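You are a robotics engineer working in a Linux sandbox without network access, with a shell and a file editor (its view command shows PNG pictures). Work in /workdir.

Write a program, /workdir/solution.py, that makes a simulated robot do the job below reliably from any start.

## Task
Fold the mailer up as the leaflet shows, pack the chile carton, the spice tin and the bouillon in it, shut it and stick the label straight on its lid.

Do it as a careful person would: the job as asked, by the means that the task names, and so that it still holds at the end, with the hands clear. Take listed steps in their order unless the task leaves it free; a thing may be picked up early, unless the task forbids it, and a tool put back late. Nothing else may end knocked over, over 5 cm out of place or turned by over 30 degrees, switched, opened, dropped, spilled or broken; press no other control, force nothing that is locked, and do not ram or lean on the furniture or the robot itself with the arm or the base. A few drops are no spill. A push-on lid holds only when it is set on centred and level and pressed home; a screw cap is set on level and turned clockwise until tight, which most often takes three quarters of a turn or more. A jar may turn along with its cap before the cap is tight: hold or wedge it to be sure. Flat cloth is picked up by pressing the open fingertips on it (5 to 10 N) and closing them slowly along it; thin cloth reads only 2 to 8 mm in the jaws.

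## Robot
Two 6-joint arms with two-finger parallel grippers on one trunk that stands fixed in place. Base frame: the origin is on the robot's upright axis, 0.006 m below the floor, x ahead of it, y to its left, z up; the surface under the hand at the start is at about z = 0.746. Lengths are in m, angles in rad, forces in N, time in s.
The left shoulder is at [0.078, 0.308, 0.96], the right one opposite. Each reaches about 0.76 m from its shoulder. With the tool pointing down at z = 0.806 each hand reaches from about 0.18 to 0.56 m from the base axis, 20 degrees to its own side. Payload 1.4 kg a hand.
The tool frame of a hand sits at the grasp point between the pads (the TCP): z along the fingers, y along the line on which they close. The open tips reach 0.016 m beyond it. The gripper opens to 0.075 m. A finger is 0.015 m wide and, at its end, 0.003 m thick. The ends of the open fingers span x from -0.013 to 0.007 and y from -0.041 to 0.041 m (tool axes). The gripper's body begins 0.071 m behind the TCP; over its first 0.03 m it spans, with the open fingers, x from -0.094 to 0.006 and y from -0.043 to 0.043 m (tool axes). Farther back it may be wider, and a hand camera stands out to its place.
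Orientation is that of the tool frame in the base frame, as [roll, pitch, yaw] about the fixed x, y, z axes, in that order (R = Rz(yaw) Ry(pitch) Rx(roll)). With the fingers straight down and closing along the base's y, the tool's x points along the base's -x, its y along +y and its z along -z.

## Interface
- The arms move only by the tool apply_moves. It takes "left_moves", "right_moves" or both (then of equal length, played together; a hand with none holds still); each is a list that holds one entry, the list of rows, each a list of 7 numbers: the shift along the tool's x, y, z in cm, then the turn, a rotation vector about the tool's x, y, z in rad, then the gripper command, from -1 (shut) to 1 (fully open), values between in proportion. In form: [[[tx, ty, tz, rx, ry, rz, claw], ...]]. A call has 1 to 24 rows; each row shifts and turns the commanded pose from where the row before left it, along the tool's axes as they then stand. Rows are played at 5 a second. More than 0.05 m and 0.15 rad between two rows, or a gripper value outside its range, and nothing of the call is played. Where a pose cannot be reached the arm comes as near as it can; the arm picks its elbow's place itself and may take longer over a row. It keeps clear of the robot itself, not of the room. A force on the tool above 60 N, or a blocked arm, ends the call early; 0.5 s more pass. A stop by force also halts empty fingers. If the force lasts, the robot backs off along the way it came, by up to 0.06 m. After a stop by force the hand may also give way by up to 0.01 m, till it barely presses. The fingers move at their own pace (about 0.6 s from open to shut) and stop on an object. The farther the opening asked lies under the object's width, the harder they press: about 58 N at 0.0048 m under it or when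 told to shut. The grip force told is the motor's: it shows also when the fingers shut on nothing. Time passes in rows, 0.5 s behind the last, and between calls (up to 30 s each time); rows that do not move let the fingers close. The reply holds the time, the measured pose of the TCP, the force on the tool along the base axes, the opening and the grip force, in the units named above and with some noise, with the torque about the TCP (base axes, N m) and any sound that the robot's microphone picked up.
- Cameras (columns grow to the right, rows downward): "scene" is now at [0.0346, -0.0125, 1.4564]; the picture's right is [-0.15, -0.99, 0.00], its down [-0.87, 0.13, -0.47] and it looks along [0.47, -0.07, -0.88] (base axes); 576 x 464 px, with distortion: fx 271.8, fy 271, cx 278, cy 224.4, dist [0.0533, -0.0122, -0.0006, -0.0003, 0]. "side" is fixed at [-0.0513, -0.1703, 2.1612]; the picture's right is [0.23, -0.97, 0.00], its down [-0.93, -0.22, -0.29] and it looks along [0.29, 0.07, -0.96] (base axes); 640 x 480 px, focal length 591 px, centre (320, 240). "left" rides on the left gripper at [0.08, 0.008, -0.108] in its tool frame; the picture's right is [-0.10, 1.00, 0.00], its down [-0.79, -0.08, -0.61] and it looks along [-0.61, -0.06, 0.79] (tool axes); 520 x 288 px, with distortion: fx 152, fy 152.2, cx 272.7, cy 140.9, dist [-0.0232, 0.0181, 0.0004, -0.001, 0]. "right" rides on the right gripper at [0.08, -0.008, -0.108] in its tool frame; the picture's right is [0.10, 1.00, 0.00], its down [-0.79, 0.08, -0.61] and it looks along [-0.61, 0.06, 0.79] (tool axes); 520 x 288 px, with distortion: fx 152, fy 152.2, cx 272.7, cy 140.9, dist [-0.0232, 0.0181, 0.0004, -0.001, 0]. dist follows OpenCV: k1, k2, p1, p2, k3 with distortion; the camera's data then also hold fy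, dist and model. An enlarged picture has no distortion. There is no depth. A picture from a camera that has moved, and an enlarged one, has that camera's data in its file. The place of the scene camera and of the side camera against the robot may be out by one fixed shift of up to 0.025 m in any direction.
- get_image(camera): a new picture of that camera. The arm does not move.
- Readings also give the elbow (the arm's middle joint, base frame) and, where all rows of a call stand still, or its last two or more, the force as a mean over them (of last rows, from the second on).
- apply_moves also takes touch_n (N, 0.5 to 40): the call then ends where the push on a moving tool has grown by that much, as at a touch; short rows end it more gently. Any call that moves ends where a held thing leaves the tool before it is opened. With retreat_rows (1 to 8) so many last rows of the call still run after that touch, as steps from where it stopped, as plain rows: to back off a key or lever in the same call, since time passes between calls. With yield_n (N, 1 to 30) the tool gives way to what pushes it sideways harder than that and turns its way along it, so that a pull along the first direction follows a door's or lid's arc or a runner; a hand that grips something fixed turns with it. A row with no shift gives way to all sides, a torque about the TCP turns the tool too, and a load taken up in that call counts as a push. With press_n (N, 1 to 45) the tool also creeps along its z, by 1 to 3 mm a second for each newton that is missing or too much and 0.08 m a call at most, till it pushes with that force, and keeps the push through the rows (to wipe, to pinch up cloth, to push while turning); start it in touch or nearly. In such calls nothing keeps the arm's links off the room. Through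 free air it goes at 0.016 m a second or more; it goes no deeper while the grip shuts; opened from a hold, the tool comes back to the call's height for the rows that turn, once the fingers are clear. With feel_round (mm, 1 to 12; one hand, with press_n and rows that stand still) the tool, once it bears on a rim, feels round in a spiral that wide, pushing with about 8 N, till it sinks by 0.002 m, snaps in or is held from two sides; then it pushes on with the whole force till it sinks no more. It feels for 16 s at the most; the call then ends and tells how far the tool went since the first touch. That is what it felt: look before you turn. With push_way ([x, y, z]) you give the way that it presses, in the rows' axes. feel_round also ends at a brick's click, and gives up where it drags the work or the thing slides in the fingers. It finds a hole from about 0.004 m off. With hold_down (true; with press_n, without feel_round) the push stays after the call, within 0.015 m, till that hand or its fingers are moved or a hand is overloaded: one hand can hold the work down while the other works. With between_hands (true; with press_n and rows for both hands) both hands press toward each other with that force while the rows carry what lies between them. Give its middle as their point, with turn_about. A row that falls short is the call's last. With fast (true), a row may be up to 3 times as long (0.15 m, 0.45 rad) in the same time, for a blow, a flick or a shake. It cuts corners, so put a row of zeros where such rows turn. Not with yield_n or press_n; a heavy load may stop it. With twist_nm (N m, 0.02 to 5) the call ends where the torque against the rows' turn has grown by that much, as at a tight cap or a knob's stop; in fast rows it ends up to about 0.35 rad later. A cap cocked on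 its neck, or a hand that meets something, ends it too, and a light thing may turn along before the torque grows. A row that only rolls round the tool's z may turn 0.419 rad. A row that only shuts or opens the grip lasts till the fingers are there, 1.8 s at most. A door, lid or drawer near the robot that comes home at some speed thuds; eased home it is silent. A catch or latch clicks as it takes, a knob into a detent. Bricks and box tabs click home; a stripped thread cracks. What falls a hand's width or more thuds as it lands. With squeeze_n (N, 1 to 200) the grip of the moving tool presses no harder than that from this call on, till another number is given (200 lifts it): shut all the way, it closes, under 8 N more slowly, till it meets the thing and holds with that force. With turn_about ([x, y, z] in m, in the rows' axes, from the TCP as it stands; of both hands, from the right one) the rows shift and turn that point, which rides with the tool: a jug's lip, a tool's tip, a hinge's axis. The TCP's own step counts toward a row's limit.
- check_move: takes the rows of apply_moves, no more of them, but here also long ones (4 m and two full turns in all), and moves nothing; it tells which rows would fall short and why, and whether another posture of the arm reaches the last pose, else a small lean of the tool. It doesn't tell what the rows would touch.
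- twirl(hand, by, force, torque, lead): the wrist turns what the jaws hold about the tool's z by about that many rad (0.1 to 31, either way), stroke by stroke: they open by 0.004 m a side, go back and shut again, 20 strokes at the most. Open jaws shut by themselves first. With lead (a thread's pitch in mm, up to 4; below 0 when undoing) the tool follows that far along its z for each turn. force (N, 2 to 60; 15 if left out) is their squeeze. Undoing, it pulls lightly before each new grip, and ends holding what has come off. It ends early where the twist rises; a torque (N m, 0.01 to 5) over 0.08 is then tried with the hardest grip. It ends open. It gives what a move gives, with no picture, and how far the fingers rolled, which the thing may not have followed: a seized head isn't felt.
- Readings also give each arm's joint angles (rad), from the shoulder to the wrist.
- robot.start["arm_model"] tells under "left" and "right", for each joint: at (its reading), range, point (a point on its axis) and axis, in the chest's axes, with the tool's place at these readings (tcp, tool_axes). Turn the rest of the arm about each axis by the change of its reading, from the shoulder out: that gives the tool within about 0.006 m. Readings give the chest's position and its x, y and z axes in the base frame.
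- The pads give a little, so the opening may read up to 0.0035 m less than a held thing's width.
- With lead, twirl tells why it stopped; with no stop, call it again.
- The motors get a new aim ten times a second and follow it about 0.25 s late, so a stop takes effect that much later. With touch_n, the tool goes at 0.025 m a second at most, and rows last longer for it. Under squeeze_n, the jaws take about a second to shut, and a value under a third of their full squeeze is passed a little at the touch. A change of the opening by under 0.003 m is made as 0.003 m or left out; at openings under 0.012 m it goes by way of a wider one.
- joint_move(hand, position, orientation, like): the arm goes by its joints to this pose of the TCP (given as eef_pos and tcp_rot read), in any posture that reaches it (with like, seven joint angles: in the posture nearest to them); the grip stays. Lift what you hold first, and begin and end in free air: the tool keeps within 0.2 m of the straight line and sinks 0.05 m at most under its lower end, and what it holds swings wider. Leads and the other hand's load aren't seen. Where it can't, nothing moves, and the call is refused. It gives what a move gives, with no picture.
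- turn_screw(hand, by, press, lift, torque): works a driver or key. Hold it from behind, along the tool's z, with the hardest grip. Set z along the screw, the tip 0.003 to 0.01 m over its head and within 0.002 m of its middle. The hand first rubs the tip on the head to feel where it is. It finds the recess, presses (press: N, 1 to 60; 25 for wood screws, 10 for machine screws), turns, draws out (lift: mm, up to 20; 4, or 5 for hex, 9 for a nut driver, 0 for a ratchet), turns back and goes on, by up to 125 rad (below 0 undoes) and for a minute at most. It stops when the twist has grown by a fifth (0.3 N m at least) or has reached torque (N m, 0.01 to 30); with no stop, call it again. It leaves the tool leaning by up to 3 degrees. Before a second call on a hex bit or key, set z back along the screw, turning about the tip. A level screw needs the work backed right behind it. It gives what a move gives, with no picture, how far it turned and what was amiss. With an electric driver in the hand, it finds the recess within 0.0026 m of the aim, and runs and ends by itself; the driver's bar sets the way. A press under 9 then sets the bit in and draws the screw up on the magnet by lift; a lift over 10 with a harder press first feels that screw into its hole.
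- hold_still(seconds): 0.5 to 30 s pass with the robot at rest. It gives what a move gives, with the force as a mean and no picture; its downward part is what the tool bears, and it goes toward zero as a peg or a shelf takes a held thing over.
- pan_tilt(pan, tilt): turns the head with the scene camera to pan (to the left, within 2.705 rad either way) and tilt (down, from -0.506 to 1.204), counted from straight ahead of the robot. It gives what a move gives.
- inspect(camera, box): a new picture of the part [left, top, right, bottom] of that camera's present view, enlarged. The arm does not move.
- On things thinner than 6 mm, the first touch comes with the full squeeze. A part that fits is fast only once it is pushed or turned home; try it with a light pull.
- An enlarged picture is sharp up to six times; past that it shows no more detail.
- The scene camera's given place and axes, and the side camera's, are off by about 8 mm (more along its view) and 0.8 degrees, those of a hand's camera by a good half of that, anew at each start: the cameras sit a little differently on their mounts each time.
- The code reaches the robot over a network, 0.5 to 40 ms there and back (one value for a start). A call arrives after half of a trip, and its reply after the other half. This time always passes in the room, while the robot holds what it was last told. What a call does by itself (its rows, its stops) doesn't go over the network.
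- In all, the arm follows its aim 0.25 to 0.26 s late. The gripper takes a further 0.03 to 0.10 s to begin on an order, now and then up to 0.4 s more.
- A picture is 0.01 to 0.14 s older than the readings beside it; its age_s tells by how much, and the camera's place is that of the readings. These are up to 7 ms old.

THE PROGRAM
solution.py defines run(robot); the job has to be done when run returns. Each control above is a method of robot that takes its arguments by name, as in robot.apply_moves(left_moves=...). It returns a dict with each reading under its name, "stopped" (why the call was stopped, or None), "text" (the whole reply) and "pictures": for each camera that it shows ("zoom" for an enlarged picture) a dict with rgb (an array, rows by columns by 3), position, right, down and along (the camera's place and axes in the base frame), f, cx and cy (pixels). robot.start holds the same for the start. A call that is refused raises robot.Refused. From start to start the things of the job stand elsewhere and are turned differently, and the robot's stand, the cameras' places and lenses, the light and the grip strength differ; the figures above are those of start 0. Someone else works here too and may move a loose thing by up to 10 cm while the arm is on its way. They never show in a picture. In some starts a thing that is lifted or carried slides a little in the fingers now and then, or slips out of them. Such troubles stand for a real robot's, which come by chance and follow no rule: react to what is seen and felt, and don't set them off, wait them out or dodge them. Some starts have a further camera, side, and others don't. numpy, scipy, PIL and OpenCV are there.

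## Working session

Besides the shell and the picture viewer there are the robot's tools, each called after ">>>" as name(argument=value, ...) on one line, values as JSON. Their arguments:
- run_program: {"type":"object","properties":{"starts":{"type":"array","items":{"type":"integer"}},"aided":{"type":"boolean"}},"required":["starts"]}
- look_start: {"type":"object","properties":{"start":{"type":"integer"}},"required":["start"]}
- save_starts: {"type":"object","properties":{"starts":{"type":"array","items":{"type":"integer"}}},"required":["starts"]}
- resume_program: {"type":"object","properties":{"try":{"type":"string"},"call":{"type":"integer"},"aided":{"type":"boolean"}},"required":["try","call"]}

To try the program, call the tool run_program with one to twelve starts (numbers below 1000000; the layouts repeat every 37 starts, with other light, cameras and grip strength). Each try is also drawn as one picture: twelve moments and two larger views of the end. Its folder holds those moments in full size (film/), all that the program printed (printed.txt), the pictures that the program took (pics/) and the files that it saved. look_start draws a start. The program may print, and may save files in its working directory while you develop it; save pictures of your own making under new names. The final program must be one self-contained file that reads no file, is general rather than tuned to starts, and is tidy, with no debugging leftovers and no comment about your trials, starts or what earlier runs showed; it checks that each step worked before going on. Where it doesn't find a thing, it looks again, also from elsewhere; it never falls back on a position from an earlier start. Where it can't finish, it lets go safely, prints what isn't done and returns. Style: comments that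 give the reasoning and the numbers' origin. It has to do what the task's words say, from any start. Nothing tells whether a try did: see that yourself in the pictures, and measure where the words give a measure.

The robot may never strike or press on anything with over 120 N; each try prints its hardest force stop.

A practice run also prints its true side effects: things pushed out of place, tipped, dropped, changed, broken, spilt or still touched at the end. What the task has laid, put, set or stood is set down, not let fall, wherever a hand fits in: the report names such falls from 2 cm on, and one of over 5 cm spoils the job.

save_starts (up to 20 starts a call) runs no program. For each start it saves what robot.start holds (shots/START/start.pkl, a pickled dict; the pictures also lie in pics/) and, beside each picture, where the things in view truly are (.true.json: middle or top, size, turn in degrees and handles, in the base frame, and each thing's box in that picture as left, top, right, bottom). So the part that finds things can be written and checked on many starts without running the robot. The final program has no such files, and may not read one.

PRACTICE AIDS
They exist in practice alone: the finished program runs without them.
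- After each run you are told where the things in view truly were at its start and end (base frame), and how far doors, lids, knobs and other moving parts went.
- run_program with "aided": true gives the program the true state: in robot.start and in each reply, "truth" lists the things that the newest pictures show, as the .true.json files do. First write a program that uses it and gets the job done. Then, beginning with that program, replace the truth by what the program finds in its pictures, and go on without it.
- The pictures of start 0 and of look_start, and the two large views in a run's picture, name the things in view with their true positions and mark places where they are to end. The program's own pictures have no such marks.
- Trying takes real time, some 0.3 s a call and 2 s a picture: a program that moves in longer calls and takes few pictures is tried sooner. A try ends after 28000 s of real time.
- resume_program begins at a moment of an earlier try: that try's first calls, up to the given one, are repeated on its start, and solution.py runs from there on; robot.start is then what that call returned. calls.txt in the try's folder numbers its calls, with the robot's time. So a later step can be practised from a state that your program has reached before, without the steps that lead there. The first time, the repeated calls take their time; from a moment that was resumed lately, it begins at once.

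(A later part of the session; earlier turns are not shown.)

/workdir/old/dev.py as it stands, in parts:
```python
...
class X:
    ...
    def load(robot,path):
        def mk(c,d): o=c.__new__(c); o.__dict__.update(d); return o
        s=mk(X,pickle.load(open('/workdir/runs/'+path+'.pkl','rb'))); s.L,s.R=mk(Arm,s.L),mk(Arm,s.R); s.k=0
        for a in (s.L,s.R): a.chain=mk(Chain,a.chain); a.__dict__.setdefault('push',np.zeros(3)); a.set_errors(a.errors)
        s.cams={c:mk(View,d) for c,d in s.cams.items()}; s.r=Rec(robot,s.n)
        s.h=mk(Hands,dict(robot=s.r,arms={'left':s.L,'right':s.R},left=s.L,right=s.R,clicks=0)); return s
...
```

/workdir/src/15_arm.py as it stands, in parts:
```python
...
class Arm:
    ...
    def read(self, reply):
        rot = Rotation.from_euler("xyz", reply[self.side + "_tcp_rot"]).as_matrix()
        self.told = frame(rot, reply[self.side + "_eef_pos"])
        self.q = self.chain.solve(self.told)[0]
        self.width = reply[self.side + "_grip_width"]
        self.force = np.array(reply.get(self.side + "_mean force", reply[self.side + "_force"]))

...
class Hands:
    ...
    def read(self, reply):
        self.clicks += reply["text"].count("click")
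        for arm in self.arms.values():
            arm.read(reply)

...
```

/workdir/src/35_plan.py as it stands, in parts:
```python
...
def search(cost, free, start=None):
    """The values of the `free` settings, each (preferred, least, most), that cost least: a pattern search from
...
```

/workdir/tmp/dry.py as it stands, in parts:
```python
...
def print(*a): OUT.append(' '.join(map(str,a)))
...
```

View /workdir/tmp/m.png

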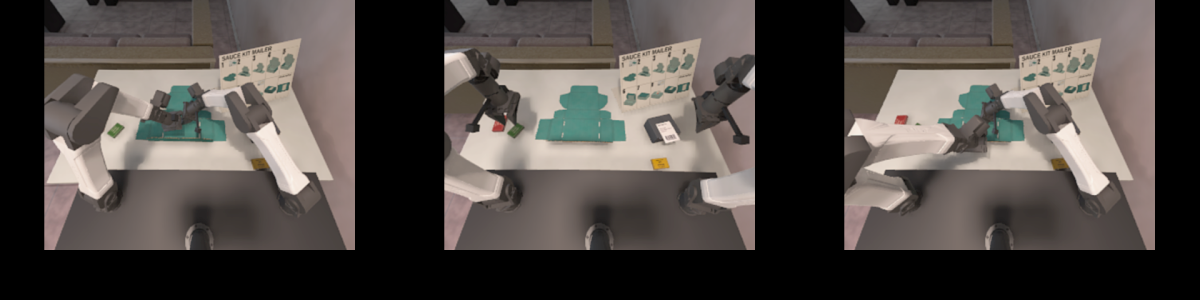

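```bash
cd /workdir && cat src/60_lid.py
```

```text
# ------------------------------------------------------------------- the lid

def flap_turn(job, arm, name, farthest, rest, **free):
    """Take a flap of the lid between the fingers and turn it: a push against its unbroken crease would fold the lid instead."""
    mailer = job.mailer

    def make(x, lean, y=291, give=0):
        def at(angle, off=0, load=0, **more):
            folds = {name: angle, "lid": mailer.angles["lid"] - give * load}
            rot = turn(EZ, -arm.sign * lean * DEG) @ pointing(-EY, arm.sign * EX)
            pose = mailer.pose @ mailer.folded(folds)[name] @ frame(rot, np.array([arm.sign * x, y, 0]) * MM)
            # The tuck flap would take the lid along, so that is pushed back meanwhile, by `give` degrees.
            return Step(pose @ frame(pos=-off * MM * EZ), mailer.way((give and 2.2 + give / 13) * load * EY), folds=folds, **more)

        now = mailer.angles[name]
        *turning, last = (at(angle, load=1, opening=0) for angle in np.linspace(now + 30, farthest + 6 * fold.tries, 4))
        return [at(now, 55, opening=0.06), at(now), *turning, *last.held(5), at(rest), at(rest, opening=0.04, rows=4), at(rest, 55)]

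    def play(job, arm, steps):
        job.move(arm, steps[:1])
        job.grip(arm, 30)
        job.move(arm, steps[1:])
        arm.holding = False

    fold = Fold(arm, make, {name: 70}, {name: rest}, rest - 12, play, lean=(70, 30, 90), **free)
    return fold


def wing_push(job, arm):
    """Push a wing farther round by its middle. It is to rest just short of square: the side wall guides it in from there,
    but farther in it would come down on the packs."""
    mailer, name = job.mailer, arm.side + " lid wing"

    def make(**leans):
        def behind(angle, load=0.0, off=0):
            # The lid gives way to the push, and the finger has to follow or it would slide past the crease.
            folds = {name: angle, "lid": mailer.angles["lid"] + load * np.interp(angle, (60, 95, 150), (9, 0, -7))}
            wing = mailer.folded(folds)[name]
            at = carry(wing, np.array([arm.sign * np.interp(angle, (40, 100), (134, 129)), 200, -6]) * MM) / MM
            return Step(mailer.hand(at, swayed(arm, leans, angle / 160), (0, 0, off)), mailer.way(2.2 * load * wing[:3, 2]), 0,
                        3, folds | {name: max(angle, now)})

        now = mailer.angles[name]
        farthest = 150 + 8 * min(fold.tries, 2) * (now > 60)
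        *pushes, last = (behind(angle, min((angle - now) / 35, 1)) for angle in np.linspace(now + 15, farthest, 7))
        return [behind(now - 25, off=45), behind(now - 25), *pushes, *last.held(8), behind(125, 0.4), behind(75), behind(70, off=45)]

    fold = Fold(arm, make, {name: 12}, {name: 87}, 80, **swaying(out=(55, 20, 85), back=(0, -25, 45), spin=(0, -90, 130)))
    return fold


def lid_flaps(job):
    # Resting at about 64 degrees, the tuck flap will press on the front wall from within and so hold the lid shut.
    flap = job.easiest(flap_turn(job, arm, "tuck flap", 115, 64, x=(55, 0, 62), give=(10, 1, 20)) for arm in (job.right, job.left))[1]
    for arm, first in ((flap.arm, [flap]), (job.other(flap.arm), [])):
        wing = flap_turn(job, arm, arm.side + " lid wing", 68, 40, x=(126, 122, 130), y=(212, 200, 222))
        fold_in_turn(job, by_front_wall, *first, wing, wing_push(job, arm))


def flap_guide(job, arm):
    """Bring the lid down with its corner between the open fingers: the rear tip bears on the lid and the front one bends the
    tuck flap. The flap's end comes level with the front wall at 64 degrees of the lid, and passes behind it if bent by over 103."""
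    mailer = job.mailer

    def make(x, out):
        def on(lid, flap, behind, ahead, off=0, gap=None):
            """The tips are `behind` and `ahead` of the crease, the front one maybe `off` the flap; or the rear one is a `gap` from it."""
            folds = {"lid": lid, "tuck flap": flap}
            top, face = (mailer.folded(folds)[name] for name in folds)
            rear, front = (carry(panel, np.array([arm.sign * x, 259 + y, -1.5 - z]) * MM) for panel, y, z in ((top, -behind, 0), (face, ahead, off)))
            gap = rear - front if gap is None else gap
            # The pushes that balance both creases (N m): the flap's takes 0.08 and 0.0025 a degree, the lid's 0.01 a degree up to 0.3,
            # and more as the wings begin to rub.
            on_flap = 0 if off else (0.08 + 0.0025 * (flap - rest)) / (ahead * MM)
            moment = min(0.01 * (lid - now), 0.3) + np.interp(lid, (45, 70), (0, 0.15))
            on_lid = max(moment / MM - on_flap * (ahead + polar(129.5, flap)[0]), 0) / (129.5 - behind)
            rot = turn(EX, np.arctan2(gap[2], gap[1])) @ leaning(arm, out, 0, 90)
            return Step(mailer.hand((front + gap / 2) / MM, rot, (6, 0, 0)), mailer.way(on_lid * top[:3, 2] + on_flap * face[:3, 2]),
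                        np.linalg.norm(gap), 3, folds)

        now, rest, apart = mailer.angles["lid"], mailer.angles["tuck flap"], 0.056 * EY
        first, shut = on(now, rest, 0, 48, 2, apart), on(92, 90, 20, 0, 20)
        bending = [on(max(lid, min(now + 22, 52)), *more) for lid, *more in (
            (22, rest + 22, 20, 48), (38, 104, 28, 45), (47, 115, 35, 43), (56, 119, 40, 41), (66, 119, 40, 38), (74, 111, 40, 34))]
        return [*moved([first], 0.03 * EZ), first, on(min(now + 13, 52), rest + 5, 0, 48, 0, apart), *bending, on(78, 100, 35, 15, 15),
                *Step(shut.pose, -11 * EZ, shut.opening, 8, shut.folds).held(8), shut, *moved([shut], 0.05 * EZ)]

    return Manoeuvre(arm, make, {"tuck flap": 45, "lid": 45, "front wall": 12}, x=(15, -10, 55), out=(25, 0, 50))


def backstop(job, arm, x):
    """Set the shut fingers behind the box, in line with a push that would slide it away."""
    def make(x, out, back, spin):
        return [Step(job.mailer.hand((x, y, z), leaning(arm, out, back, spin)), opening=0, rows=3) for y, z in ((84, 85), (84, 48), (71, 48))]

    return Manoeuvre(arm, make, {"lid": 25, "back wall": 25}, x=(x, x - 25, x + 25), out=(30, 0, 60), back=(0, -20, 20), spin=(70, -60, 130))


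def lid_press(job, arm):
    """Press the lid's front edge down."""
    def make(x, out, back, spin):
        above, on, down, off = (job.mailer.hand((arm.sign * x, *at), leaning(arm, out, back, spin)) for at in (
            (-42, 140), (-48, 85), (-50, 65), (-50, 140)))
        return [Step(above, opening=0), Step(on, -4 * EZ, rows=8, folds={"lid": 82}), Step(down, rows=6, folds={"lid": 92}),
                *Step(down, -11 * EZ, rows=3, folds={"lid": 92}).held(8), Step(down, NO_PUSH, rows=3, folds={"lid": 92}), Step(off, rows=5)]

    return Manoeuvre(arm, make, dict.fromkeys(PANELS, 15), x=(0, -10, 60), out=(10, 0, 50), back=(5, -10, 35), spin=(20, -60, 130))


def tuck_in(job):
    if job.mailer.angles["lid"] < 25:       # or it would cover the front wall, the mailer's handle
        making_room(job)
    guide = job.easiest(flap_guide(job, arm) for arm in (job.right, job.left))[1]
    arm, other = guide.arm, job.other(guide.arm)
    job.reach(arm, guide.steps()[0])
    job.look_if_still()
    steps = guide.steps()
    job.move(arm, steps[:1])
    job.hands.settle(arm)
    job.move(arm, steps[1:3], rest=0)
    job.push_along(arm, steps[3:5])
    above, *behind = job.steps_for(backstop(job, other, arm.sign * guide.settings["x"]), steps[4:])
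    job.reach(other, above)
    job.move(other, behind)
    job.steadying = other
    job.push_along(arm, steps[5:9], [job.mailer.way(EY), -EZ])
    job.move(arm, steps[9:])
    job.mailer.angles |= {"lid": 91, "tuck flap": 90}


def keep_shut(job):
    insist(job, "shut the lid", lambda: job.mailer.angles["lid"] > 86,
           lambda: job.perform(job.easiest(lid_press(job, arm) for arm in (job.left, job.right))[1]), ["lid"])


def shutting(job):
    # Unless the flap holds it from within, the lid springs back to about 60 degrees.
    insist(job, "tuck in the flap", lambda: job.mailer.angles["lid"] > 76, lambda: tuck_in(job), ["lid", "tuck flap"])
    job.hiding = []
    job.covered |= {"tuck flap", "left lid wing", "right lid wing"}
    job.mailer.angles |= {"left lid wing": 90, "right lid wing": 90}
    keep_shut(job)
```

```bash
cd /workdir && echo "#7"; W=120 ./lq 7 575 650 | grep -v recheck | sed 's/push_along\|tuck_in/T/' | head -42; echo "#9"; W=120 ./lq 9 600 680 | grep -v recheck | sed 's/push_along\|tuck_in/T/'| head -40
```

```text
#7
578 T r10,58,252 e3,3,1 f1,-2,-1 |
582 T r10,23,203 e0,-3,-3 f-3,3,1 | B91 lid8 tuck77
583 T r10,0,171 e1,5,2 f0,1,4 | lid16 tuck93
584 T r10,-19,141 e3,-4,3 f-1,0,4 | MAI401,-27,733/-91/0 lid36 tuck100
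585 T r10,-19,141 e3,-4,3 f-1,0,3 |
586 T r10,-19,141 e3,-4,2 f-1,0,4 |
588 T l15,71,48 e-1,-2,-4 f2,6,-1 | MAI401,-27,733/-90/0
589 T r10,-24,123 e6,-10,-2 f-1,-1,4 | MAI404,-28,733/-90/0 lid51 Lw88
590 T r10,-24,123 e7,-8,-2 f0,-2,2 | MAI405,-29,733/-90/0
591 T r10,-24,123 e8,-2,1 f-1,-2,2 | MAI407,-29,733/-89/0 tuck107
592 T r10,-28,108 e9,-1,-3 f0,-3,5 | MAI408,-30,733/-88/0 lid59 tuck110
593 T r10,-28,108 e10,0,-4 f0,-3,4 | MAI409,-30,733/-88/0
594 T r10,-28,108 e9,0,-4 f1,-3,3 |
595 T r10,-34,92 e11,5,2 f0,-3,3 | MAI411,-30,733/-88/0 lid65 Rw88
596 T r10,-34,92 e10,4,0 f1,-2,3 |
597 T r10,-34,92 e10,3,0 f0,-2,3 |
598 T r10,-40,80 e10,6,4 f1,-3,5 w44.3/3 | MAI412,-30,733/-88/0 lid70 tuck107
599 T r10,-40,80 e9,5,3 f0,-2,4 w44.5/4 |
600 T r10,-40,80 e9,4,0 f-1,0,3 w44.6/5 |
603 T r10,-64,113 e16,-9,-12 f0,0,-1 | MAI389,-36,733/-91/0 lid91 tuck88
604 insist r10,-64,143 e3,2,1 f1,0,-1 |
606 insist l15,71,78 e-3,3,-1 f0,-1,0 |
610 look 0.94 Lw89-6
== shutting call 610 t1162 cpu146
label offset None
637 bring_label r442,50,89 e1,-1,-5 f0,-1,2 |
638 bring_label r442,48,95 e0,0,-1 f0,1,1 | LAB455,-480,816/-96/0
639 bring_label r442,42,86 e-3,0,-3 f-1,0,2 |
640 bring_label r442,42,196 e-1,1,0 f0,0,-1 | LAB446,-482,904/-97/42
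641 bring_label travel | LAB421,-51,870/-91/69
645 bring_label r10,26,172 e4,-5,-3 f2,-1,-1 | LAB420,-53,869/-92/69
649 bring_label r10,-33,79 e4,3,-3 f0,1,1 | LAB392,-55,808/-92/1
#9
601 T l-10,65,253 e-2,1,3 f-1,-3,-1 |
605 T l-10,29,207 e-2,-8,-9 f1,4,3 | B91 lid8 tuck79
606 T l-10,0,171 e-2,0,1 f0,3,4 | MAI418,60,742/-94/0 lid19 tuck88
607 T l-10,-19,141 e-7,-10,-9 f1,1,2 | MAI425,61,742/-94/0 lid47
608 T l-10,-19,141 e-6,-10,-9 f0,1,2 |
609 T l-10,-19,141 e-6,-10,-9 f0,1,1 |
610 T travel | MAI426,61,742/-94/0
611 T r-15,71,48 e1,9,-5 f-2,7,-1 | MAI425,61,742/-95/0 tuck90
612 T l-10,-24,123 e-8,-17,-14 f1,0,3 | lid61 tuck86
>> While trying to tuck in the flap: the left fingers have slipped off.
613 insist l-10,-24,153 e0,0,3 f0,-1,-1 | MAI426,58,742/-94/0 lid41 tuck82
travel strain insist l 42,42,0
615 insist travel | MAI424,59,742/-94/0 lid32
616 insist r-15,71,78 e-1,3,-6 f0,0,-1 | MAI421,59,742/-94/0
617 insist travel | tuck64
620 look 0.96 0.6,2.1/-0.2
623 look 0.96 0.6,2.0/-0.3
624 T r10,-25,204 e-5,0,-2 f1,-2,0 |
628 T r10,-44,138 e7,2,-2 f-3,2,2 | MAI422,59,742/-94/0 lid48
629 T r10,-46,123 e6,2,-2 f-3,1,1 | MAI427,59,742/-95/0 lid56 tuck78
630 T r10,-46,123 e6,2,-2 f-2,1,1 |
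631 T r10,-46,123 e6,2,0 f-2,1,1 |
632 T r10,-35,117 e8,4,2 f-1,0,2 | MAI443,60,742/-92/0 tuck81
634 T l15,71,48 e5,2,28 f-1,4,8 | MAI444,60,742/-92/0 lid60 tuck74
635 T r10,-28,114 e8,-2,-9 f2,-4,1 | MAI445,59,742/-92/0 lid64 tuck78
636 T r10,-28,114 e8,-2,-7 f3,-5,0 |
637 T r10,-28,114 e8,-1,-7 f1,-4,0 |
638 T r10,-28,107 e8,3,2 f3,-5,1 | MAI447,58,742/-92/0 lid61 tuck85
639 T r10,-28,107 e8,3,1 f3,-4,1 |
640 T r10,-28,107 e8,3,1 f3,-4,1 |
641 T r10,-34,91 e9,2,-2 f0,-1,2 | lid71 tuck80
642 T r10,-39,79 e8,9,3 f0,-1,3 | MAI450,58,742/-92/0 lid75
643 T r10,-39,79 e8,7,1 f0,0,3 |
644 T r10,-39,79 e8,7,0 f0,0,2 | tuck76
647 T r10,-64,112 e9,2,-8 f0,0,-1 | MAI428,54,742/-95/0 lid71 tuck51
648 insist r10,-64,142 e1,4,5 f1,0,0 | lid55
650 insist l15,71,78 e3,-1,9 f0,-3,0 |
651 insist travel | MAI428,55,742/-95/0
657 look 0.94 0.2,1.8/0.0
658 T r10,-62,156 e1,-3,2 f2,-3,0 |
```

```bash
cd /workdir && echo "#8"; W=120 ./lq 8 594 680 | grep -v recheck | sed 's/push_along\|tuck_in/T/' | head -24; echo "#5"; n=$(grep "== lid_flaps" runs/079_start5/log.txt | cut -d' ' -f4); W=120 ./lq 5 $n 900 | grep -v recheck | sed 's/push_along\|tuck_in/T/'| head -24
```

```text
#8
597 T l-11,59,253 e-3,0,2 f-1,-5,-2 |
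601 T l-11,23,205 e-3,-9,-12 f1,4,1 | B91 lid9 tuck83
602 T l-11,0,172 e-3,-1,-6 f0,3,3 | lid21 tuck93
603 T l-11,0,172 e-2,-1,-6 f-1,3,3 |
604 T l-11,0,172 e-2,-1,-6 f0,3,3 |
605 T l-11,-20,141 e1,9,9 f-1,2,4 w50.8/2 | MAI408,50,747/-95/0 lid24 tuck117
606 T l-11,-20,141 e1,10,8 f0,2,4 |
607 T l-11,-20,141 e1,10,7 f0,0,4 |
609 T r-9,71,48 e4,1,-4 f-3,5,0 |
610 T l-11,-24,123 e0,22,14 f1,4,6 w43.5/4 | MAI407,50,747/-95/0 tuck136
>> While trying to tuck in the flap: the left fingers have slipped off.
611 insist l-11,-24,153 e-4,1,-8 f0,0,-2 w43.3/3 | MAI383,57,749/-97/1 lid19
travel strain insist l 50,50,0
613 insist travel | MAI288,292,747/-22/0 lid9 tuck79
614 insist r-9,71,78 e-1,4,-1 f0,1,0 |
618 look 0.00 210.4,-175.4/-74.2 lid9+80 tuck79+25
622 look 0.47 -3.4,-27.4/-140.1 lid9+26 tuck79-57
626 look 0.72 -1.0,-13.7/-1.2 lid9-8 tuck79+8 Rw81+5
FAIL Trouble('the mailer does not look as it should') phases:2695 shutting:2410 insist:1397 look:1377
#5
706 T l-10,59,255 e0,1,-2 f-2,-3,-1 |
710 T l-10,22,207 e-3,-4,-6 f1,3,1 | B91 lid8 tuck76
711 T l-10,-1,173 e-2,5,5 f-1,0,6 | lid17 tuck84
712 T l-10,-1,173 e-2,3,3 f0,0,6 |
713 T l-10,-1,173 e-1,2,0 f-1,-1,6 | lid19
714 T l-10,-19,141 e-8,-6,-8 f2,0,4 | MAI405,23,744/-85/0 lid44 tuck94 Lw88
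715 T l-10,-19,141 e-8,-5,-8 f1,0,2 |
716 T l-10,-19,141 e-7,-6,-8 f1,1,2 |
717 T travel | MAI406,23,744/-85/0
718 T r-2,71,48 e-3,8,3 f-3,6,0 | MAI405,23,744/-85/0
719 T l-10,-24,123 e-9,-9,-7 f0,-1,4 | MAI407,23,744/-85/0 lid55
720 T l-10,-24,123 e-9,-4,-5 f0,-2,2 | MAI408,23,744/-86/0 tuck99
721 T l-10,-24,123 e-9,1,-3 f0,-2,2 | MAI409,23,744/-86/0 lid52 tuck105
722 T l-10,-28,108 e-8,3,-3 f-1,-2,4 | MAI411,23,744/-86/0 lid60 tuck109
723 T l-10,-28,108 e-8,3,-3 f-1,-3,3 |
724 T l-10,-28,108 e-8,3,-3 f-1,-2,3 |
725 T l-10,-34,92 e-7,5,0 f-1,-2,4 w42.2/2 | lid66
726 T l-10,-34,92 e-7,5,0 f-1,-2,3 w42.2/2 |
727 T l-10,-34,92 e-6,3,-1 f-1,-1,3 w42.2/2 |
728 T l-10,-40,80 e-4,8,5 f-2,-2,5 w42.2/4 | MAI412,21,744/-85/0 lid70
729 T l-10,-40,80 e-3,3,0 f0,0,2 w44.4/2 | MAI410,21,744/-85/0 lid73 tuck102
730 T l-10,-40,80 e-3,2,0 f0,0,3 w44.4/2 |
733 T l-10,-64,113 e-16,-8,-14 f0,0,-1 | MAI388,29,744/-83/0 F89 lid91 tuck88 Rw89
734 insist l-10,-64,143 e-1,4,3 f0,0,-2 |
```

```bash
cd /workdir && cat src/47_job.py
```

```text
# ---------------------------------------------- keeping track of the things

ROUGH_TABLE = 0.742     # from the robot's description, to about 0.01 m; the calibration measures it


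class Job(Mover):
    """Moves the arms, and keeps up what is known of the mailer and of the things around it."""

    def __init__(self, robot):
        super().__init__(Hands(robot), Room(Mailer(frame(pos=ROUGH_TABLE * EZ)), ROUGH_TABLE))
        self.eyes = Eyes(self.hands, self.room)
        self.covered = set()        # creases that no longer show
        self.hiding = []            # the corners, in its frame, of things that lie in or on the mailer
        self.seen_angles = dict(self.mailer.angles)
        self.work_place = None      # the pose in which the blank is to be folded

    def lookouts(self):
        """Cameras to look with (None is the head's): as they stand, and then with each hand somewhere else."""
        yield from (None, self.left, self.right)
        for shift in ((0.02, 0.2, 0), (0.14, -0.04, 0), (-0.02, -0.1, 0.03)):
            for arm in (self.left, self.right):
                self.travel(arm, shifted(self.rest_pose(arm), np.multiply(shift, (1, arm.sign, 1))))
                yield from (None, arm)

    def recheck(self, name, camera=None, thing=None):
        """Look closely where a thing is thought to be, and tell whether it is there; None if that place is hidden."""
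        thing = thing or self.room.things[name]
        view = self.eyes.view(camera, thing.corners(0.03), [name])
        if name in PACKS:
            shown, (match, pose) = share_shown(view, thing), fit_pack(view, name, thing)
        else:
            shown, (match, pose) = share_shown(view, thing.label()), fit_feeder(view, thing)
        found = bool(match > (0.75 if name in PACKS else 0.87)) if shown > 0.6 else None
        if found:
            self.room.things[name] = type(thing)(pose, 2 * thing.half)
        return found

    def has_moved(self, name, camera=None):
        before = self.room.things[name].corners()
        return self.recheck(name, camera) is False or np.abs(self.room.things[name].corners() - before).max() > 0.01

    def update(self, name):
        """Find a thing anew unless the first camera that shows its place shows it there."""
        sightings = (self.recheck(name, camera) for camera in (None, self.right, self.left))
        if name not in self.room.things or not next((found for found in sightings if found is not None), True):
            self.find(name)
            self.park(self.left, self.right)

    def find(self, name):
        """Find a pack or the feeder, wherever it is."""
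        if name in self.room.things and self.recheck(name):
            return
        for camera in self.lookouts():
            view = self.eyes.view(camera, wanted=[name])
            score, thing = seek_pack(view, self.room.table, name, PACKS[name]) if name in PACKS else seek_feeder(view, self.room.table)
            if score > 0.25 and self.recheck(name, camera, thing) and (camera is None or self.recheck(name) is not False):
                return
        raise Trouble(f"the {name} is not to be seen")

    def find_leaflet(self):
        """It only has to be kept clear of: if it does not show, it is not where the hands work."""
        sightings = []
        for camera in (None, self.right):
            view = self.eyes.view(camera, wanted=["leaflet"])
            view.open *= 1 - cv2.dilate(view.paint(self.mailer.looks(view.pose[:3, 3])), np.ones((9, 9)))
            sightings.append(seek_leaflet(view, self.room.table))
        score, leaflet = max(sightings, key=lambda sighting: sighting[0])
        if score > 0.33:
            self.room.things["leaflet"] = leaflet

    def look(self, expected={}):
        """Measure the mailer's place and creases. `expected` are the angles of those that were just worked.
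        From above alone, heights are uncertain: so parked hands also look, from the sides."""
        mailer = self.mailer
        mailer.angles |= expected
        standing = {flap.name for flap in raised_flaps(mailer)} | set(expected)
        creases = [name for name in PANELS if name in standing - self.covered and "wall top" not in name]
        unsure = [name for name in creases if name in expected or expected and "wing" in name]      # a touch will turn a wing
        cameras = [None] + [arm for arm in (self.left, self.right) if creases and self.parked(arm)]
        before = {name: self.seen_angles[name] for name in creases}
        for count, guess in enumerate(Mailer(mailer.pose, mailer.angles | angles) for angles in ({}, {}, before)):
            if count:
                guess.pose = seek_mailer(self.eyes.view(), guess, (place_of(guess.pose), (0.15, 0.15, 60 * DEG)))[1]
            space = around(np.vstack([guess.corners(), Mailer(guess.pose, guess.angles | before).corners()]), 0.03)
            views = [self.eyes.view(camera, space) for camera in cameras]
            for view in views:
                view.open *= 1 if view is views[0] else 0.6     # the hands' places are known less well
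                for corners in self.hiding:
                    view.open *= 1 - view.paint([(carry(guess.pose, corners), 1)])
            match, seen = fit_mailer(views, guess, creases, unsure)
            if match > 0.85:
                mailer.pose, mailer.angles, self.seen_angles = seen.pose, seen.angles, dict(seen.angles)
                return
        raise Trouble("the mailer does not look as it should")

    def look_if_still(self):
        """Look again once a hand has arrived: someone may have moved the mailer meanwhile."""
        before = self.mailer.pose
        self.look()
        if np.linalg.norm(place_of(inverse(before) @ self.mailer.pose) * (1, 1, 0.1)) > 0.012:
            raise Trouble("the mailer has moved")


def insist(job, what, done, act, creases=(), tries=3):
    """Do a step, and again as long as the pictures do not show it done. `creases` are those that it may move."""
    for _ in range(tries):
        if done():
            return
        try:
            act()
        except Trouble as trouble:
            print(f"While trying to {what}: {trouble}.")
        job.withdraw(job.left, job.right)
        job.look({name: job.mailer.angles[name] for name in creases})
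    if not done():
        raise Trouble(f"could not {what}")


def survey(job):
    """Find everything roughly, with the hands out of the view."""
    job.hands.move({arm: Step(job.rest_pose(arm), opening=0) for arm in (job.left, job.right)}, pace=0.04, by_joints=True)
    job.hands.robot.pan_tilt(pan=0, tilt=1.05)
    job.wait(1)
    for camera in job.lookouts():
        score, job.mailer.pose = seek_mailer(job.eyes.view(camera), job.mailer, ANYWHERE)
        if score > 0.65:
            break
    else:
        raise Trouble("the flat mailer is not to be seen")
    job.find_leaflet()
    job.find("label feeder")
    job.park(job.left, job.right)


def viewing_poses(job, arm, count):
    """Poses of a hand, as varied as those it will work in, from which its camera sees much of the blank's outline."""
    random, poses = np.random.default_rng(1), []
    outline, view = carry(job.mailer.pose, EDGE_POINTS), job.eyes.view(arm)
    for _ in range(4000):
        along = np.multiply(random.uniform((-0.5, -0.4, -1), (0.8, 1, -1)), (1, arm.sign, 1))
        at = random.uniform((0.27, -0.24, 0.065), (0.54, 0.03, 0.13)) * (1, arm.sign, 1) + job.mailer.pose[:3, 3] * (0, 0.6, 1)
        pose = frame(pointing(along, turn(EZ, arm.sign * random.uniform(-1.2, 2.4)) @ -EX), at)
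        shown = view.shows(view.project(outline, pose @ arm.mount), 10) & (np.linalg.norm(outline - at, axis=1) < 0.32)
        if shown.sum() > 130 and sum(job.strains(arm, [Step(pose)]).values()) == 0:
            poses.append(pose)
        if len(poses) == count:
            break
    return poses


def photograph_blank(job, arm):
    """Shots of the blank for fit_errors, and where the fingers' end shows in them."""
    poses, shots, views, correction = viewing_poses(job, arm, 18), [], [], NO_MOVE
    while poses:
        job.travel(arm, poses.pop(np.argmin([np.abs(arm.roughly(pose)[0] - arm.aim).max() for pose in poses])), rest=2)
        view = job.eyes.view(arm)
        view.pose = view.told @ correction
        views.append(view)
        spread = locate_camera(view, job.mailer)
        if spread is not None:
            correction = inverse(view.told) @ view.pose
            shots.append((arm, arm.q, arm.way, inverse(job.mailer.pose) @ view.pose, spread))
    job.park(arm)
    if len(shots) < 10:
        raise Trouble(f"the {arm.side} camera does not show the flat mailer clearly")
    corner = np.array([5.5, 0, -0.5]) * MM      # the fingers' foremost point as the camera sees them
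    return shots, (corner, view.ray(finger_apex(views, view.project(corner, arm.mount))))


def calibrate(job):
    """The fingertips are up to 20 mm from where they are read, and the card's edge is 3 mm high. So the flat blank serves
    as a pattern to measure the errors of both arms and of the head's camera."""
    mailer, arms = job.mailer, (job.left, job.right)
    job.look()
    before = mailer.corners()
    taken = {arm: photograph_blank(job, arm) for arm in arms}
    job.look()
    if np.abs(mailer.corners() - before).max() > 2 * MM:
        raise Trouble("the mailer was moved while it served as a pattern")
    measured = fit_errors([shot for arm in arms for shot in taken[arm][0]], mailer.pose, {arm: taken[arm][1] for arm in arms})
    mailer.pose, job.eyes.fix = measured, measured @ inverse(mailer.pose) @ job.eyes.fix
    for arm in arms:
        arm.goal = arm.true_pose(arm.aim, arm.way)
    view = job.eyes.view(points=around(mailer.corners(), 0.02))
    if locate_camera(view, mailer) is None:
        raise Trouble("the head's camera does not show the flat mailer clearly")
    job.eyes.fix = view.pose @ inverse(job.eyes.whole["scene"].told)
    job.room.table, job.room.slack = mailer.pose[2, 3] - CARD / 2, 0


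def getting_ready(job):
    survey(job)
    insist(job, "measure the arms' errors", lambda: job.room.slack == 0, lambda: calibrate(job))
    job.find_leaflet()
    for name in ("label feeder", *PACKS):
        job.find(name)
    job.park(job.left, job.right)
```

```bash
cd /workdir && python3 - <<'E'
import pickle,glob,re
for d in ['079_start5','079_start7','079_start8','079_start9','072_start4','072_start13']:
    n=int(re.search(r'== lid_flaps call (\d+)',open(f'runs/{d}/log.txt').read())[1]); m=int(re.search(r'== packing call (\d+)',open(f'runs/{d}/log.txt').read())[1])
    out=[]
    for f in sorted(glob.glob(f'runs/{d}/look*.pkl')):
        k=int(f[-7:-4])
        if m<k<=n:
            t=pickle.load(open(f,'rb'))[4]
            if t: a=t['angles']; s=f"{a['lid']:.0f}/{a['tuck flap']:.0f}/{a['left lid wing']:.0f}/{a['right lid wing']:.0f}"; out+=[s]*(s not in out[-1:])
    print(d,*out)
E
cat src/49_packs.py | sed -n 95,177p; grep -n "PACKS =" -A3 src/*.py
```

```text
079_start5 0/1/4/1 -1/60/4/1 -1/60/4/37 -1/60/3/86 -1/60/37/86 -1/60/85/86
079_start7 0/1/1/1 -1/65/2/1 -1/65/37/1 -1/65/85/1 -1/65/85/37 -1/65/85/86
079_start8 -0/1/9/1 -4/86/9/1 -4/65/9/37 -1/65/9/81 0/65/36/81 -1/65/80/81
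079_start9 -1/1/3/1 -2/64/3/1 -3/64/3/37 -1/64/3/78 -1/64/3/92 -1/64/37/92 -1/64/70/92 -1/64/87/92
072_start4 0/1/1/1 -3/60/1/1 -1/60/79/1 -0/60/79/3 2/66/79/16 -1/65/79/76 -1/65/79/90
072_start13 0/1/1/1 1/63/1/1 -1/63/85/1 -1/63/85/81

        return Manoeuvre(arm, make, {name: 200}, gap=(0.03, 0.01, 0.03), out=(0, -60, 60), back=(0, -50, 62), spin=(0, -120, 120))

    job.perform(job.easiest(push(arm) for arm in (job.left, job.right))[1])


def set_aside(job, name, keep_out):
    """Move a pack to where it is clear of some points and handy for packing; or at least toward that."""
    pack = job.room.things[name]
    strain, pick = pack_pick(job, name, (15, -30, 45), 10)
    if strain > 12:
        return shove(job, name)
    arm, grip = pick.arm, pack_grip(pack, pick.settings["back"], pick.settings["skew"])
    ways = (spot @ frame(turn(EZ, end)) @ grip for spot in free_spots(job, name, arm, keep_out) for end in (0, np.pi))
    down = next((pose for pose in ways if is_handy(job, arm, name, pose)), None)
    if down is None:
        raise Trouble(f"there is no free place for the {name}")
    with picked_up(job, name, pick):
        job.travel(arm, shifted(down, 0.025 * EZ))
        job.move(arm, [Step(shifted(down, -MM * EZ), rows=5)])
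    job.room.things[name] = Block(down @ inverse(grip), 2 * pack.half)
    job.withdraw(arm)


# Where each pack is to lie (mm along the mailer's x): side by side, a fingertip apart, and 10 mm clear of where
# the lid's wings come down.
PACK_PLACES = {"chile carton": -53, "spice tin": 2, "bouillon": 56}


def pack_lowering(job, arm, name, size, grip):
    def make(lean):
        def at(x, z):
            """The fingers are thick at the height of the rim: beside a wall they lean away from it."""
            tilt = -np.sign(x) * lean * DEG
            middle = (x * MM, 3 * MM, z * MM + (CARD + size[2] + size[1] * abs(tilt)) / 2)
            return job.mailer.pose @ frame(turn(EY, tilt) @ turn(EZ, -np.pi / 2), middle) @ grip

        x = PACK_PLACES[name]
        aside = 9 * (abs(x) < 20)
        return [Step(at(0.5 * x + aside, 80)), Step(at(0.9 * x + aside, 30)), Step(at(x + aside, 3), rows=3),
                Step(at(x, -1), rows=3), Step(at(x, -1), opening=size[1] + 0.005, rows=3),
                Step(at(0.9 * x, 24), rows=3), Step(at(0.5 * x, 90))]

    return Manoeuvre(arm, make, dict.fromkeys(PACKS, 60), lean=(0, 0, 16))


def put_in(job, name):
    # The hand leans back, or the fingers' slanting edge would meet the open lid.
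    strain, pick = pack_pick(job, name, (29, 26, 46), 6)
    if strain > 12:
        return set_aside(job, name, around(job.mailer.corners(), 0.04))
    arm, size = pick.arm, 2 * job.room.things[name].half
    with picked_up(job, name, pick) as grip:
        job.travel(arm, job.steps_for(pack_lowering(job, arm, name, size, grip))[0].pose, rest=2)
        job.look()
        # It may have slid between the fingers on the way.
        match, held = fit_pack(job.eyes.view(arm), name, Block(arm.pose @ inverse(grip), size), free=(0, 4))
        if match > 0.7:
            grip = shifted(grip, -(grip @ inverse(arm.pose) @ held)[0, 3] * EX)
        steps = job.steps_for(pack_lowering(job, arm, name, size, grip))
        job.move(arm, steps[:2])
        job.hands.settle(arm, within=1.5 * MM)
        job.move(arm, steps[2:4])
    job.move(arm, steps[4:5])
    arm.holding, job.room.things[name] = False, Block(steps[3].pose @ inverse(grip), size)
    job.room.things[name].pose[:3, :3] = turn(EZ, place_of(job.mailer.pose)[2] - np.pi / 2)
    job.move(arm, steps[5:], rest=0)


def is_packed(job, name):
    """Whether a pack lies on the floor, clear of the lid's wings and of its tuck flap."""
    job.find(name)
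    x, y, _ = carry(inverse(job.mailer.pose), job.room.things[name].corners()).T / MM
    return np.abs(x).max() < 88 and -62 < y.min() and y.max() < 68 and abs(x.mean() - PACK_PLACES[name]) < 15


def packing(job):
    making_room(job)
    for name in PACKS:
        insist(job, f"pack the {name}", lambda: is_packed(job, name), lambda: put_in(job, name), tries=7)
    job.hiding = [carry(inverse(job.mailer.pose), job.room.things.pop(name).corners(3 * MM)) for name in PACKS]


src/40_eyes.py:3:PACKS = {"chile carton": (0.095, 0.052, 0.018), "spice tin": (0.075, 0.048, 0.017), "bouillon": (0.07, 0.046, 0.016)}
src/40_eyes.py-4-# The label is 70 x 100 mm. It lies on the dark feeder, and its front 24 mm stick out over the peeling edge.
src/40_eyes.py-5-FEEDER_SIZE = (0.12, 0.118, 0.075)
src/40_eyes.py-6-LABEL_ON_FEEDER = frame(pos=(0, -0.033, 0.0375))
```

```bash
cd /workdir; grep -h '^!!' runs/079_*/log.txt | grep -v "click" | cut -c1-210 | head -12; grep -h "^>>" runs/079_*/log.txt | sort | uniq -c; W=130 ./lq 5 500 600 | grep -i "bouillon\|easiest\|>>" | head -20
```

```text
!! 612 roll_and_lock stopped in row 8 (right hand): the held thing left the tool; the commanded pose is now the measured one
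!! 596 put_in heard: thud stopped in row 11 (right hand): the held thing left the tool; the commanded pose is now the measured one
!! 525 play the right forearm leant on something, up to 4 N
!! 546 play the left forearm leant on something, up to 5 N
!! 292 play the left forearm leant on something, up to 4 N
      1 >> While trying to fold the right outer wall and the back wall and the right outer wall: stopped in row 8 (right hand): the held thing left the tool; the commanded pose is now the measured one.
      1 >> While trying to move the chile carton out of the way: the chile carton has moved.
      1 >> While trying to move the spice tin out of the way: the spice tin has moved.
      1 >> While trying to pack the bouillon: stopped in row 11 (right hand): the held thing left the tool; the commanded pose is now the measured one.
      3 >> While trying to pack the bouillon: the bouillon has moved.
      1 >> While trying to pack the chile carton: the chile carton has moved.
      2 >> While trying to tuck in the flap: the left fingers have slipped off.
      1 >> While trying to tuck in the flap: the right fingers have slipped off.
532 recheck bouillon None True 0.99 err 0,1,0/-0
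easiest r pack_pick 40,-2,0 plate:41
538 recheck bouillon right False 0.72
>> While trying to pack the bouillon: the bouillon has moved.
544 recheck bouillon None True 0.99 err 0,1,0/-0
easiest r pack_pick 40,-2,0 plate:41
549 recheck bouillon right False 0.73
>> While trying to pack the bouillon: the bouillon has moved.
555 recheck bouillon None True 0.99 err 0,1,0/-0
easiest r pack_pick 40,-2,0 plate:41
562 recheck bouillon right False 0.71
>> While trying to pack the bouillon: the bouillon has moved.
568 recheck bouillon None True 0.99 err 0,1,0/-0
easiest r pack_pick 40,-2,0 plate:41
575 recheck bouillon right True 0.79 err -1,2,0/-0
587 recheck bouillon None True 0.99 err 1,-1,0/0
592 recheck bouillon right True 0.96 err 1,-1,0/0
>> While trying to pack the bouillon: stopped in row 11 (right hand): the held thing left the tool; the commanded pose is now the 
```

```bash
cd /workdir && sed -n 1,95p src/49_packs.py; cat src/49_place.py
```

```text
# -------------------------------------------------------- handling the packs

def pack_grip(pack, back, skew=0):
    """The hand's pose in a pack's frame: it leans back along the pack, with the fingertips 6 mm over the table."""
    return frame(turn(EZ, skew * DEG) @ turn(EY, back * DEG) @ pointing(-EZ, EX), (0, 0, 6 * MM - pack.half[2]))


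def pack_pick(job, name, back, skew):
    """The easiest way to pick up a pack, with the fingers up to `skew` degrees askew: its strain and the manoeuvre."""
    pack = job.room.things[name]

    def pick(arm, end):
        def make(back, skew, opening):
            at = pack.pose @ pack_grip(pack, back, end + skew)
            return [Step(shifted(at, 0.045 * EZ), opening=opening), Step(at, rows=4), Step(shifted(at, 0.025 * EZ), rows=3)]

        return Manoeuvre(arm, make, {name: 40}, back=back, skew=(0, -skew, skew), opening=(0.075, 2 * pack.half[1] + 0.016, 0.075))

    return job.easiest(pick(arm, end) for arm in (job.left, job.right) for end in (0, 180))


@contextmanager
def picked_up(job, name, pick):
    """Take a pack, and give the hand's pose against it. After trouble on the way it is put back, if it is still held."""
    arm, pack = pick.arm, job.room.things[name]
    above, at, lifted = pick.steps()
    job.travel(arm, above.pose, above.opening, rest=2)
    job.hands.settle(arm, within=1.5 * MM)
    if job.has_moved(name, arm):
        raise Trouble(f"the {name} has moved")
    job.move(arm, [at])
    job.grip(arm, 15)
    if abs(arm.width - 2 * pack.half[1]) > 0.008:
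        raise Trouble(f"the fingers have missed the {name}")
    del job.room.things[name]
    try:
        job.move(arm, [lifted])
        arm.load = carry(inverse(at.pose) @ pack.pose, np.sign(BALL) * (pack.half + 6 * MM))
        yield pack_grip(pack, pick.settings["back"], pick.settings["skew"])
    except Trouble:
        job.hands.move({arm: Step(arm.goal, rows=5)})
        if arm.claw == -1 and arm.width > 0.035 and arm.pose[2, 3] > at.pose[2, 3] + 0.01:
            job.travel(arm, above.pose)
            job.move(arm, [at])
        raise
    finally:
        arm.load = NO_LOAD


def bare_table(job, arm):
    """A test for points: do all lie on bare table? That is as pale as it is round the mailer; the floor is darker."""
    def test(points):
        return np.any([view.sample(view.project(points)[None], light) > 0.8 for view, light in seen], axis=0).all()

    seen = []
    for view in (job.eyes.view(), job.eyes.view(arm)):
        light = soft(view.rgb.min(-1)) * view.open
        around = view.sample(view.project(carry(job.mailer.pose, EDGE_POINTS + 0.03 * EDGE_NORMALS))[None], light)
        seen.append((view, light / max(np.percentile(around, 80), 0.75)))
    return test


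def is_handy(job, arm, name, pose):
    return sum(job.strains(arm, [Step(shifted(pose, 0.045 * EZ), opening=0.075), Step(pose)], {name: 200}).values()) < 4


def free_spots(job, name, arm, keep_out):
    """Poses on the table for a pack from which an arm can pack it, the nearest first."""
    pack, is_bare = job.room.things[name], bare_table(job, arm)
    others = np.vstack([keep_out, *(carry(thing.pose, np.sign(BALL) * (thing.half + 0.02))
                                    for other, thing in job.room.things.items() if other != name)]) * (1, 1, 0)
    places = [(*(arm.chain.points[0, :2] + polar(reach, heading)), (heading + 180 + askew) * DEG)
              for heading, reach, askew in product(range(-60, 61, 5), np.arange(0.28, 0.57, 0.02), (0, -30, 30))]
    for place in sorted(places, key=lambda place: np.linalg.norm(place[:2] - pack.pose[:2, 3])):
        spot = Block(on_table(*place, job.room.table + pack.half[2]), 2 * pack.half)
        if (spot.distance(others + spot.pose[2, 3] * EZ).min() > 0.022 and is_bare(carry(spot.pose, CUBE[::2] * pack.half))
                and is_handy(job, arm, name, spot.pose @ pack_grip(pack, 29))):
            yield spot.pose


def shove(job, name):
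    """Push a pack that no hand can take toward the middle of a hand's reach, with the shut fingers."""
    pack = job.room.things[name]

    def push(arm):
        radial = (pack.pose[:3, 3] - arm.chain.points[0]) * (1, 1, 0)
        wanted = 0.38 * unit(unit(radial) + 0.5 * EX) - radial
        # Pushed square on the middle of a side, it goes straight.
        way, half = max(((sign * pack.pose[:3, i], pack.half[i]) for i in (0, 1) for sign in (1, -1)), key=lambda side: side[0] @ wanted)

        def make(gap, out, back, spin):
            rot, behind = turn(EZ, -np.pi / 2) @ leaning(arm, out, back, spin), pack.pose[:3, 3] - half * way + (0.009 - pack.half[2]) * EZ
            return [Step(frame(rot, behind + along * way + up * EZ), None, 0, rows) for along, up, rows in (
                (-gap, 0.04, 1), (-gap, 0, 4), (0.06, 0, 12), (0.04, 0.04, 3))]

# ----------------------------------------------------- making room for the work

PANEL_MARKS = {name: np.vstack([PANEL_DOTS[name][::2], *(np.linspace(a, b, int(np.linalg.norm(b - a) / 0.02) + 1, endpoint=False)
                                                         for a, b in zip(panel[3], np.roll(panel[3], 1, axis=0)))])
               for name, panel in PANELS.items()}
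# Where fingers come down beside the blank to raise a wall.
LANDINGS = {"front wall": grid_mm((20, 50, 80), (-150,)), "back wall": grid_mm((-180, -215, -250), (175, 205, 235)),
            "left outer wall": grid_mm((-265,), (-20, 10, 40)), "right outer wall": grid_mm((265,), (-20, 10, 40))}


def footprint(mailer):
    return np.vstack([carry(mailer.folded()[name], marks) for name, marks in PANEL_MARKS.items()]) * (1, 1, 0)


def work_area(mailer):
    """The table that has to be bare, in the mailer's frame."""
    return np.vstack([footprint(mailer), *(spots for name, spots in LANDINGS.items() if mailer.angles[name] < 70)])


def gap_to(thing, points):
    """From a thing to the nearest of some points on the table."""
    return min(thing.distance(points + up * EZ).min() for up in (5 * MM, 0.07))


def awkwardness(job, pose, area):
    """Both arms can do all their folds with the lid pointing away from the robot and the floor about 0.41 m ahead.
    The feeder and the leaflet must stay where they are; a pack in the way only costs time."""
    x, y, yaw = place_of(pose)
    total = ((x - 0.412) / 0.022) ** 2 + (y / 0.075) ** 2 + (wrap(yaw / DEG + 88, 360) / 6) ** 2
    for name, thing in job.room.things.items():
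        gap = gap_to(thing, carry(pose, area))
        total += 0.8 * (gap < 0.025) if name in PACKS else np.interp(gap, (-0.05, 0.012, 0.03, 0.09), (500, 10, 2, 0))
    return total


def choose_work_place(job, area):
    return min((on_table(x, y, yaw * DEG, job.mailer.pose[2, 3]) for x in np.arange(0.38, 0.435, 0.01)
                for y in np.arange(-0.15, 0.25, 0.015) for yaw in (-94, -88, -82, -76)), key=lambda pose: awkwardness(job, pose, area))


def clear_paths(job):
    """Ways to the work place, the clearest first."""
    def cost(path):
        points = np.vstack([carry(pose, marks) for pose in path[1:]])
        return len(path) + sum(shortfall(thing.distance(points), 20) * (0.05 if name in PACKS else 3) for name, thing in job.room.things.items())

    marks = footprint(job.mailer) + 5 * MM * EZ
    return sorted((slide_path(job.mailer.pose, job.work_place, bulge) for bulge in grid_mm(*[(-100, -50, 0, 50, 100)] * 2)[:, :2]), key=cost)


def can_follow(job, path):
    while len(path) > 1 and (grip := slide_grip(job, path, ignored=PACKS)):
        path = path[len(grip[job.left]) - 1:]
    return len(path) == 1


def on_front_wall(mailer, arm, x, lean, radius=40, angle=None):
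    """The pose of a hand that has the front wall between its fingers."""
    wall = mailer.pose @ mailer.folded(angle and {"front wall": angle})["front wall"]
    rot = turn(EZ, arm.sign * lean * DEG) @ pointing(EY, arm.sign * EX)
    return wall @ frame(rot, np.array([arm.sign * x, -66.5 - radius, 0]) * MM)


def drag(job, path):
    """Once the front wall is up, it is the mailer's handle."""
    def dragging(arm):
        def make(x, lean):
            def at(pose, radius=38):
                return on_front_wall(Mailer(pose, job.mailer.angles), arm, x, lean, radius)

            return [Step(at(path[0], 85), opening=0.03), Step(at(path[0])), *(Step(at(pose), opening=0) for pose in path[::-2][::-1]),
                    Step(at(path[-1]), opening=0.03, rows=5), Step(at(path[-1], 85))]

        return Manoeuvre(arm, make, {"front wall": 50}, x=(15, 0, 60), lean=(15, 0, 38))

    manoeuvre = job.easiest(dragging(arm) for arm in (job.left, job.right))[1]
    arm, (above, on, *steps) = manoeuvre.arm, manoeuvre.steps()
    job.reach(arm, above)
    job.look_if_still()
    job.move(arm, [on], rest=0)
    job.grip(arm, 35)
    job.move(arm, steps, pace=0.012)
    arm.holding, job.mailer.pose = False, path[-1]


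def making_room(job):
    """See where the things are now, bring the mailer to a good place, and move the packs out of the way."""
    def bring():
        flat, paths = job.mailer.angles["front wall"] < 60, clear_paths(job)
        path = next((path for path in paths[:15] if flat and can_follow(job, path)), paths[0])
        clear(np.vstack([carry(pose, footprint(job.mailer)) for pose in path[1:]] + [carry(job.work_place, area)]))
        if flat:
            slide_blank(job, slide_grip(job, path))
        else:
            drag(job, path)

    def clear(points):
        def is_clear(name):
            job.update(name)
            return gap_to(job.room.things[name], points) > 0.008

        for name in PACKS:
            if name in job.room.things and gap_to(job.room.things[name], points) < 0.008:
                insist(job, f"move the {name} out of the way", lambda: is_clear(name), lambda: set_aside(job, name, points), tries=5)

    for name in sorted(job.room.things.keys() - {"leaflet"}):
        job.update(name)
    area = work_area(job.mailer)
    job.work_place = choose_work_place(job, area)
    insist(job, "bring the mailer within reach", lambda: awkwardness(job, job.mailer.pose, area) < awkwardness(job, job.work_place, area) + 1.7,
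           bring, tries=8)
    clear(carry(job.mailer.pose, area))
```

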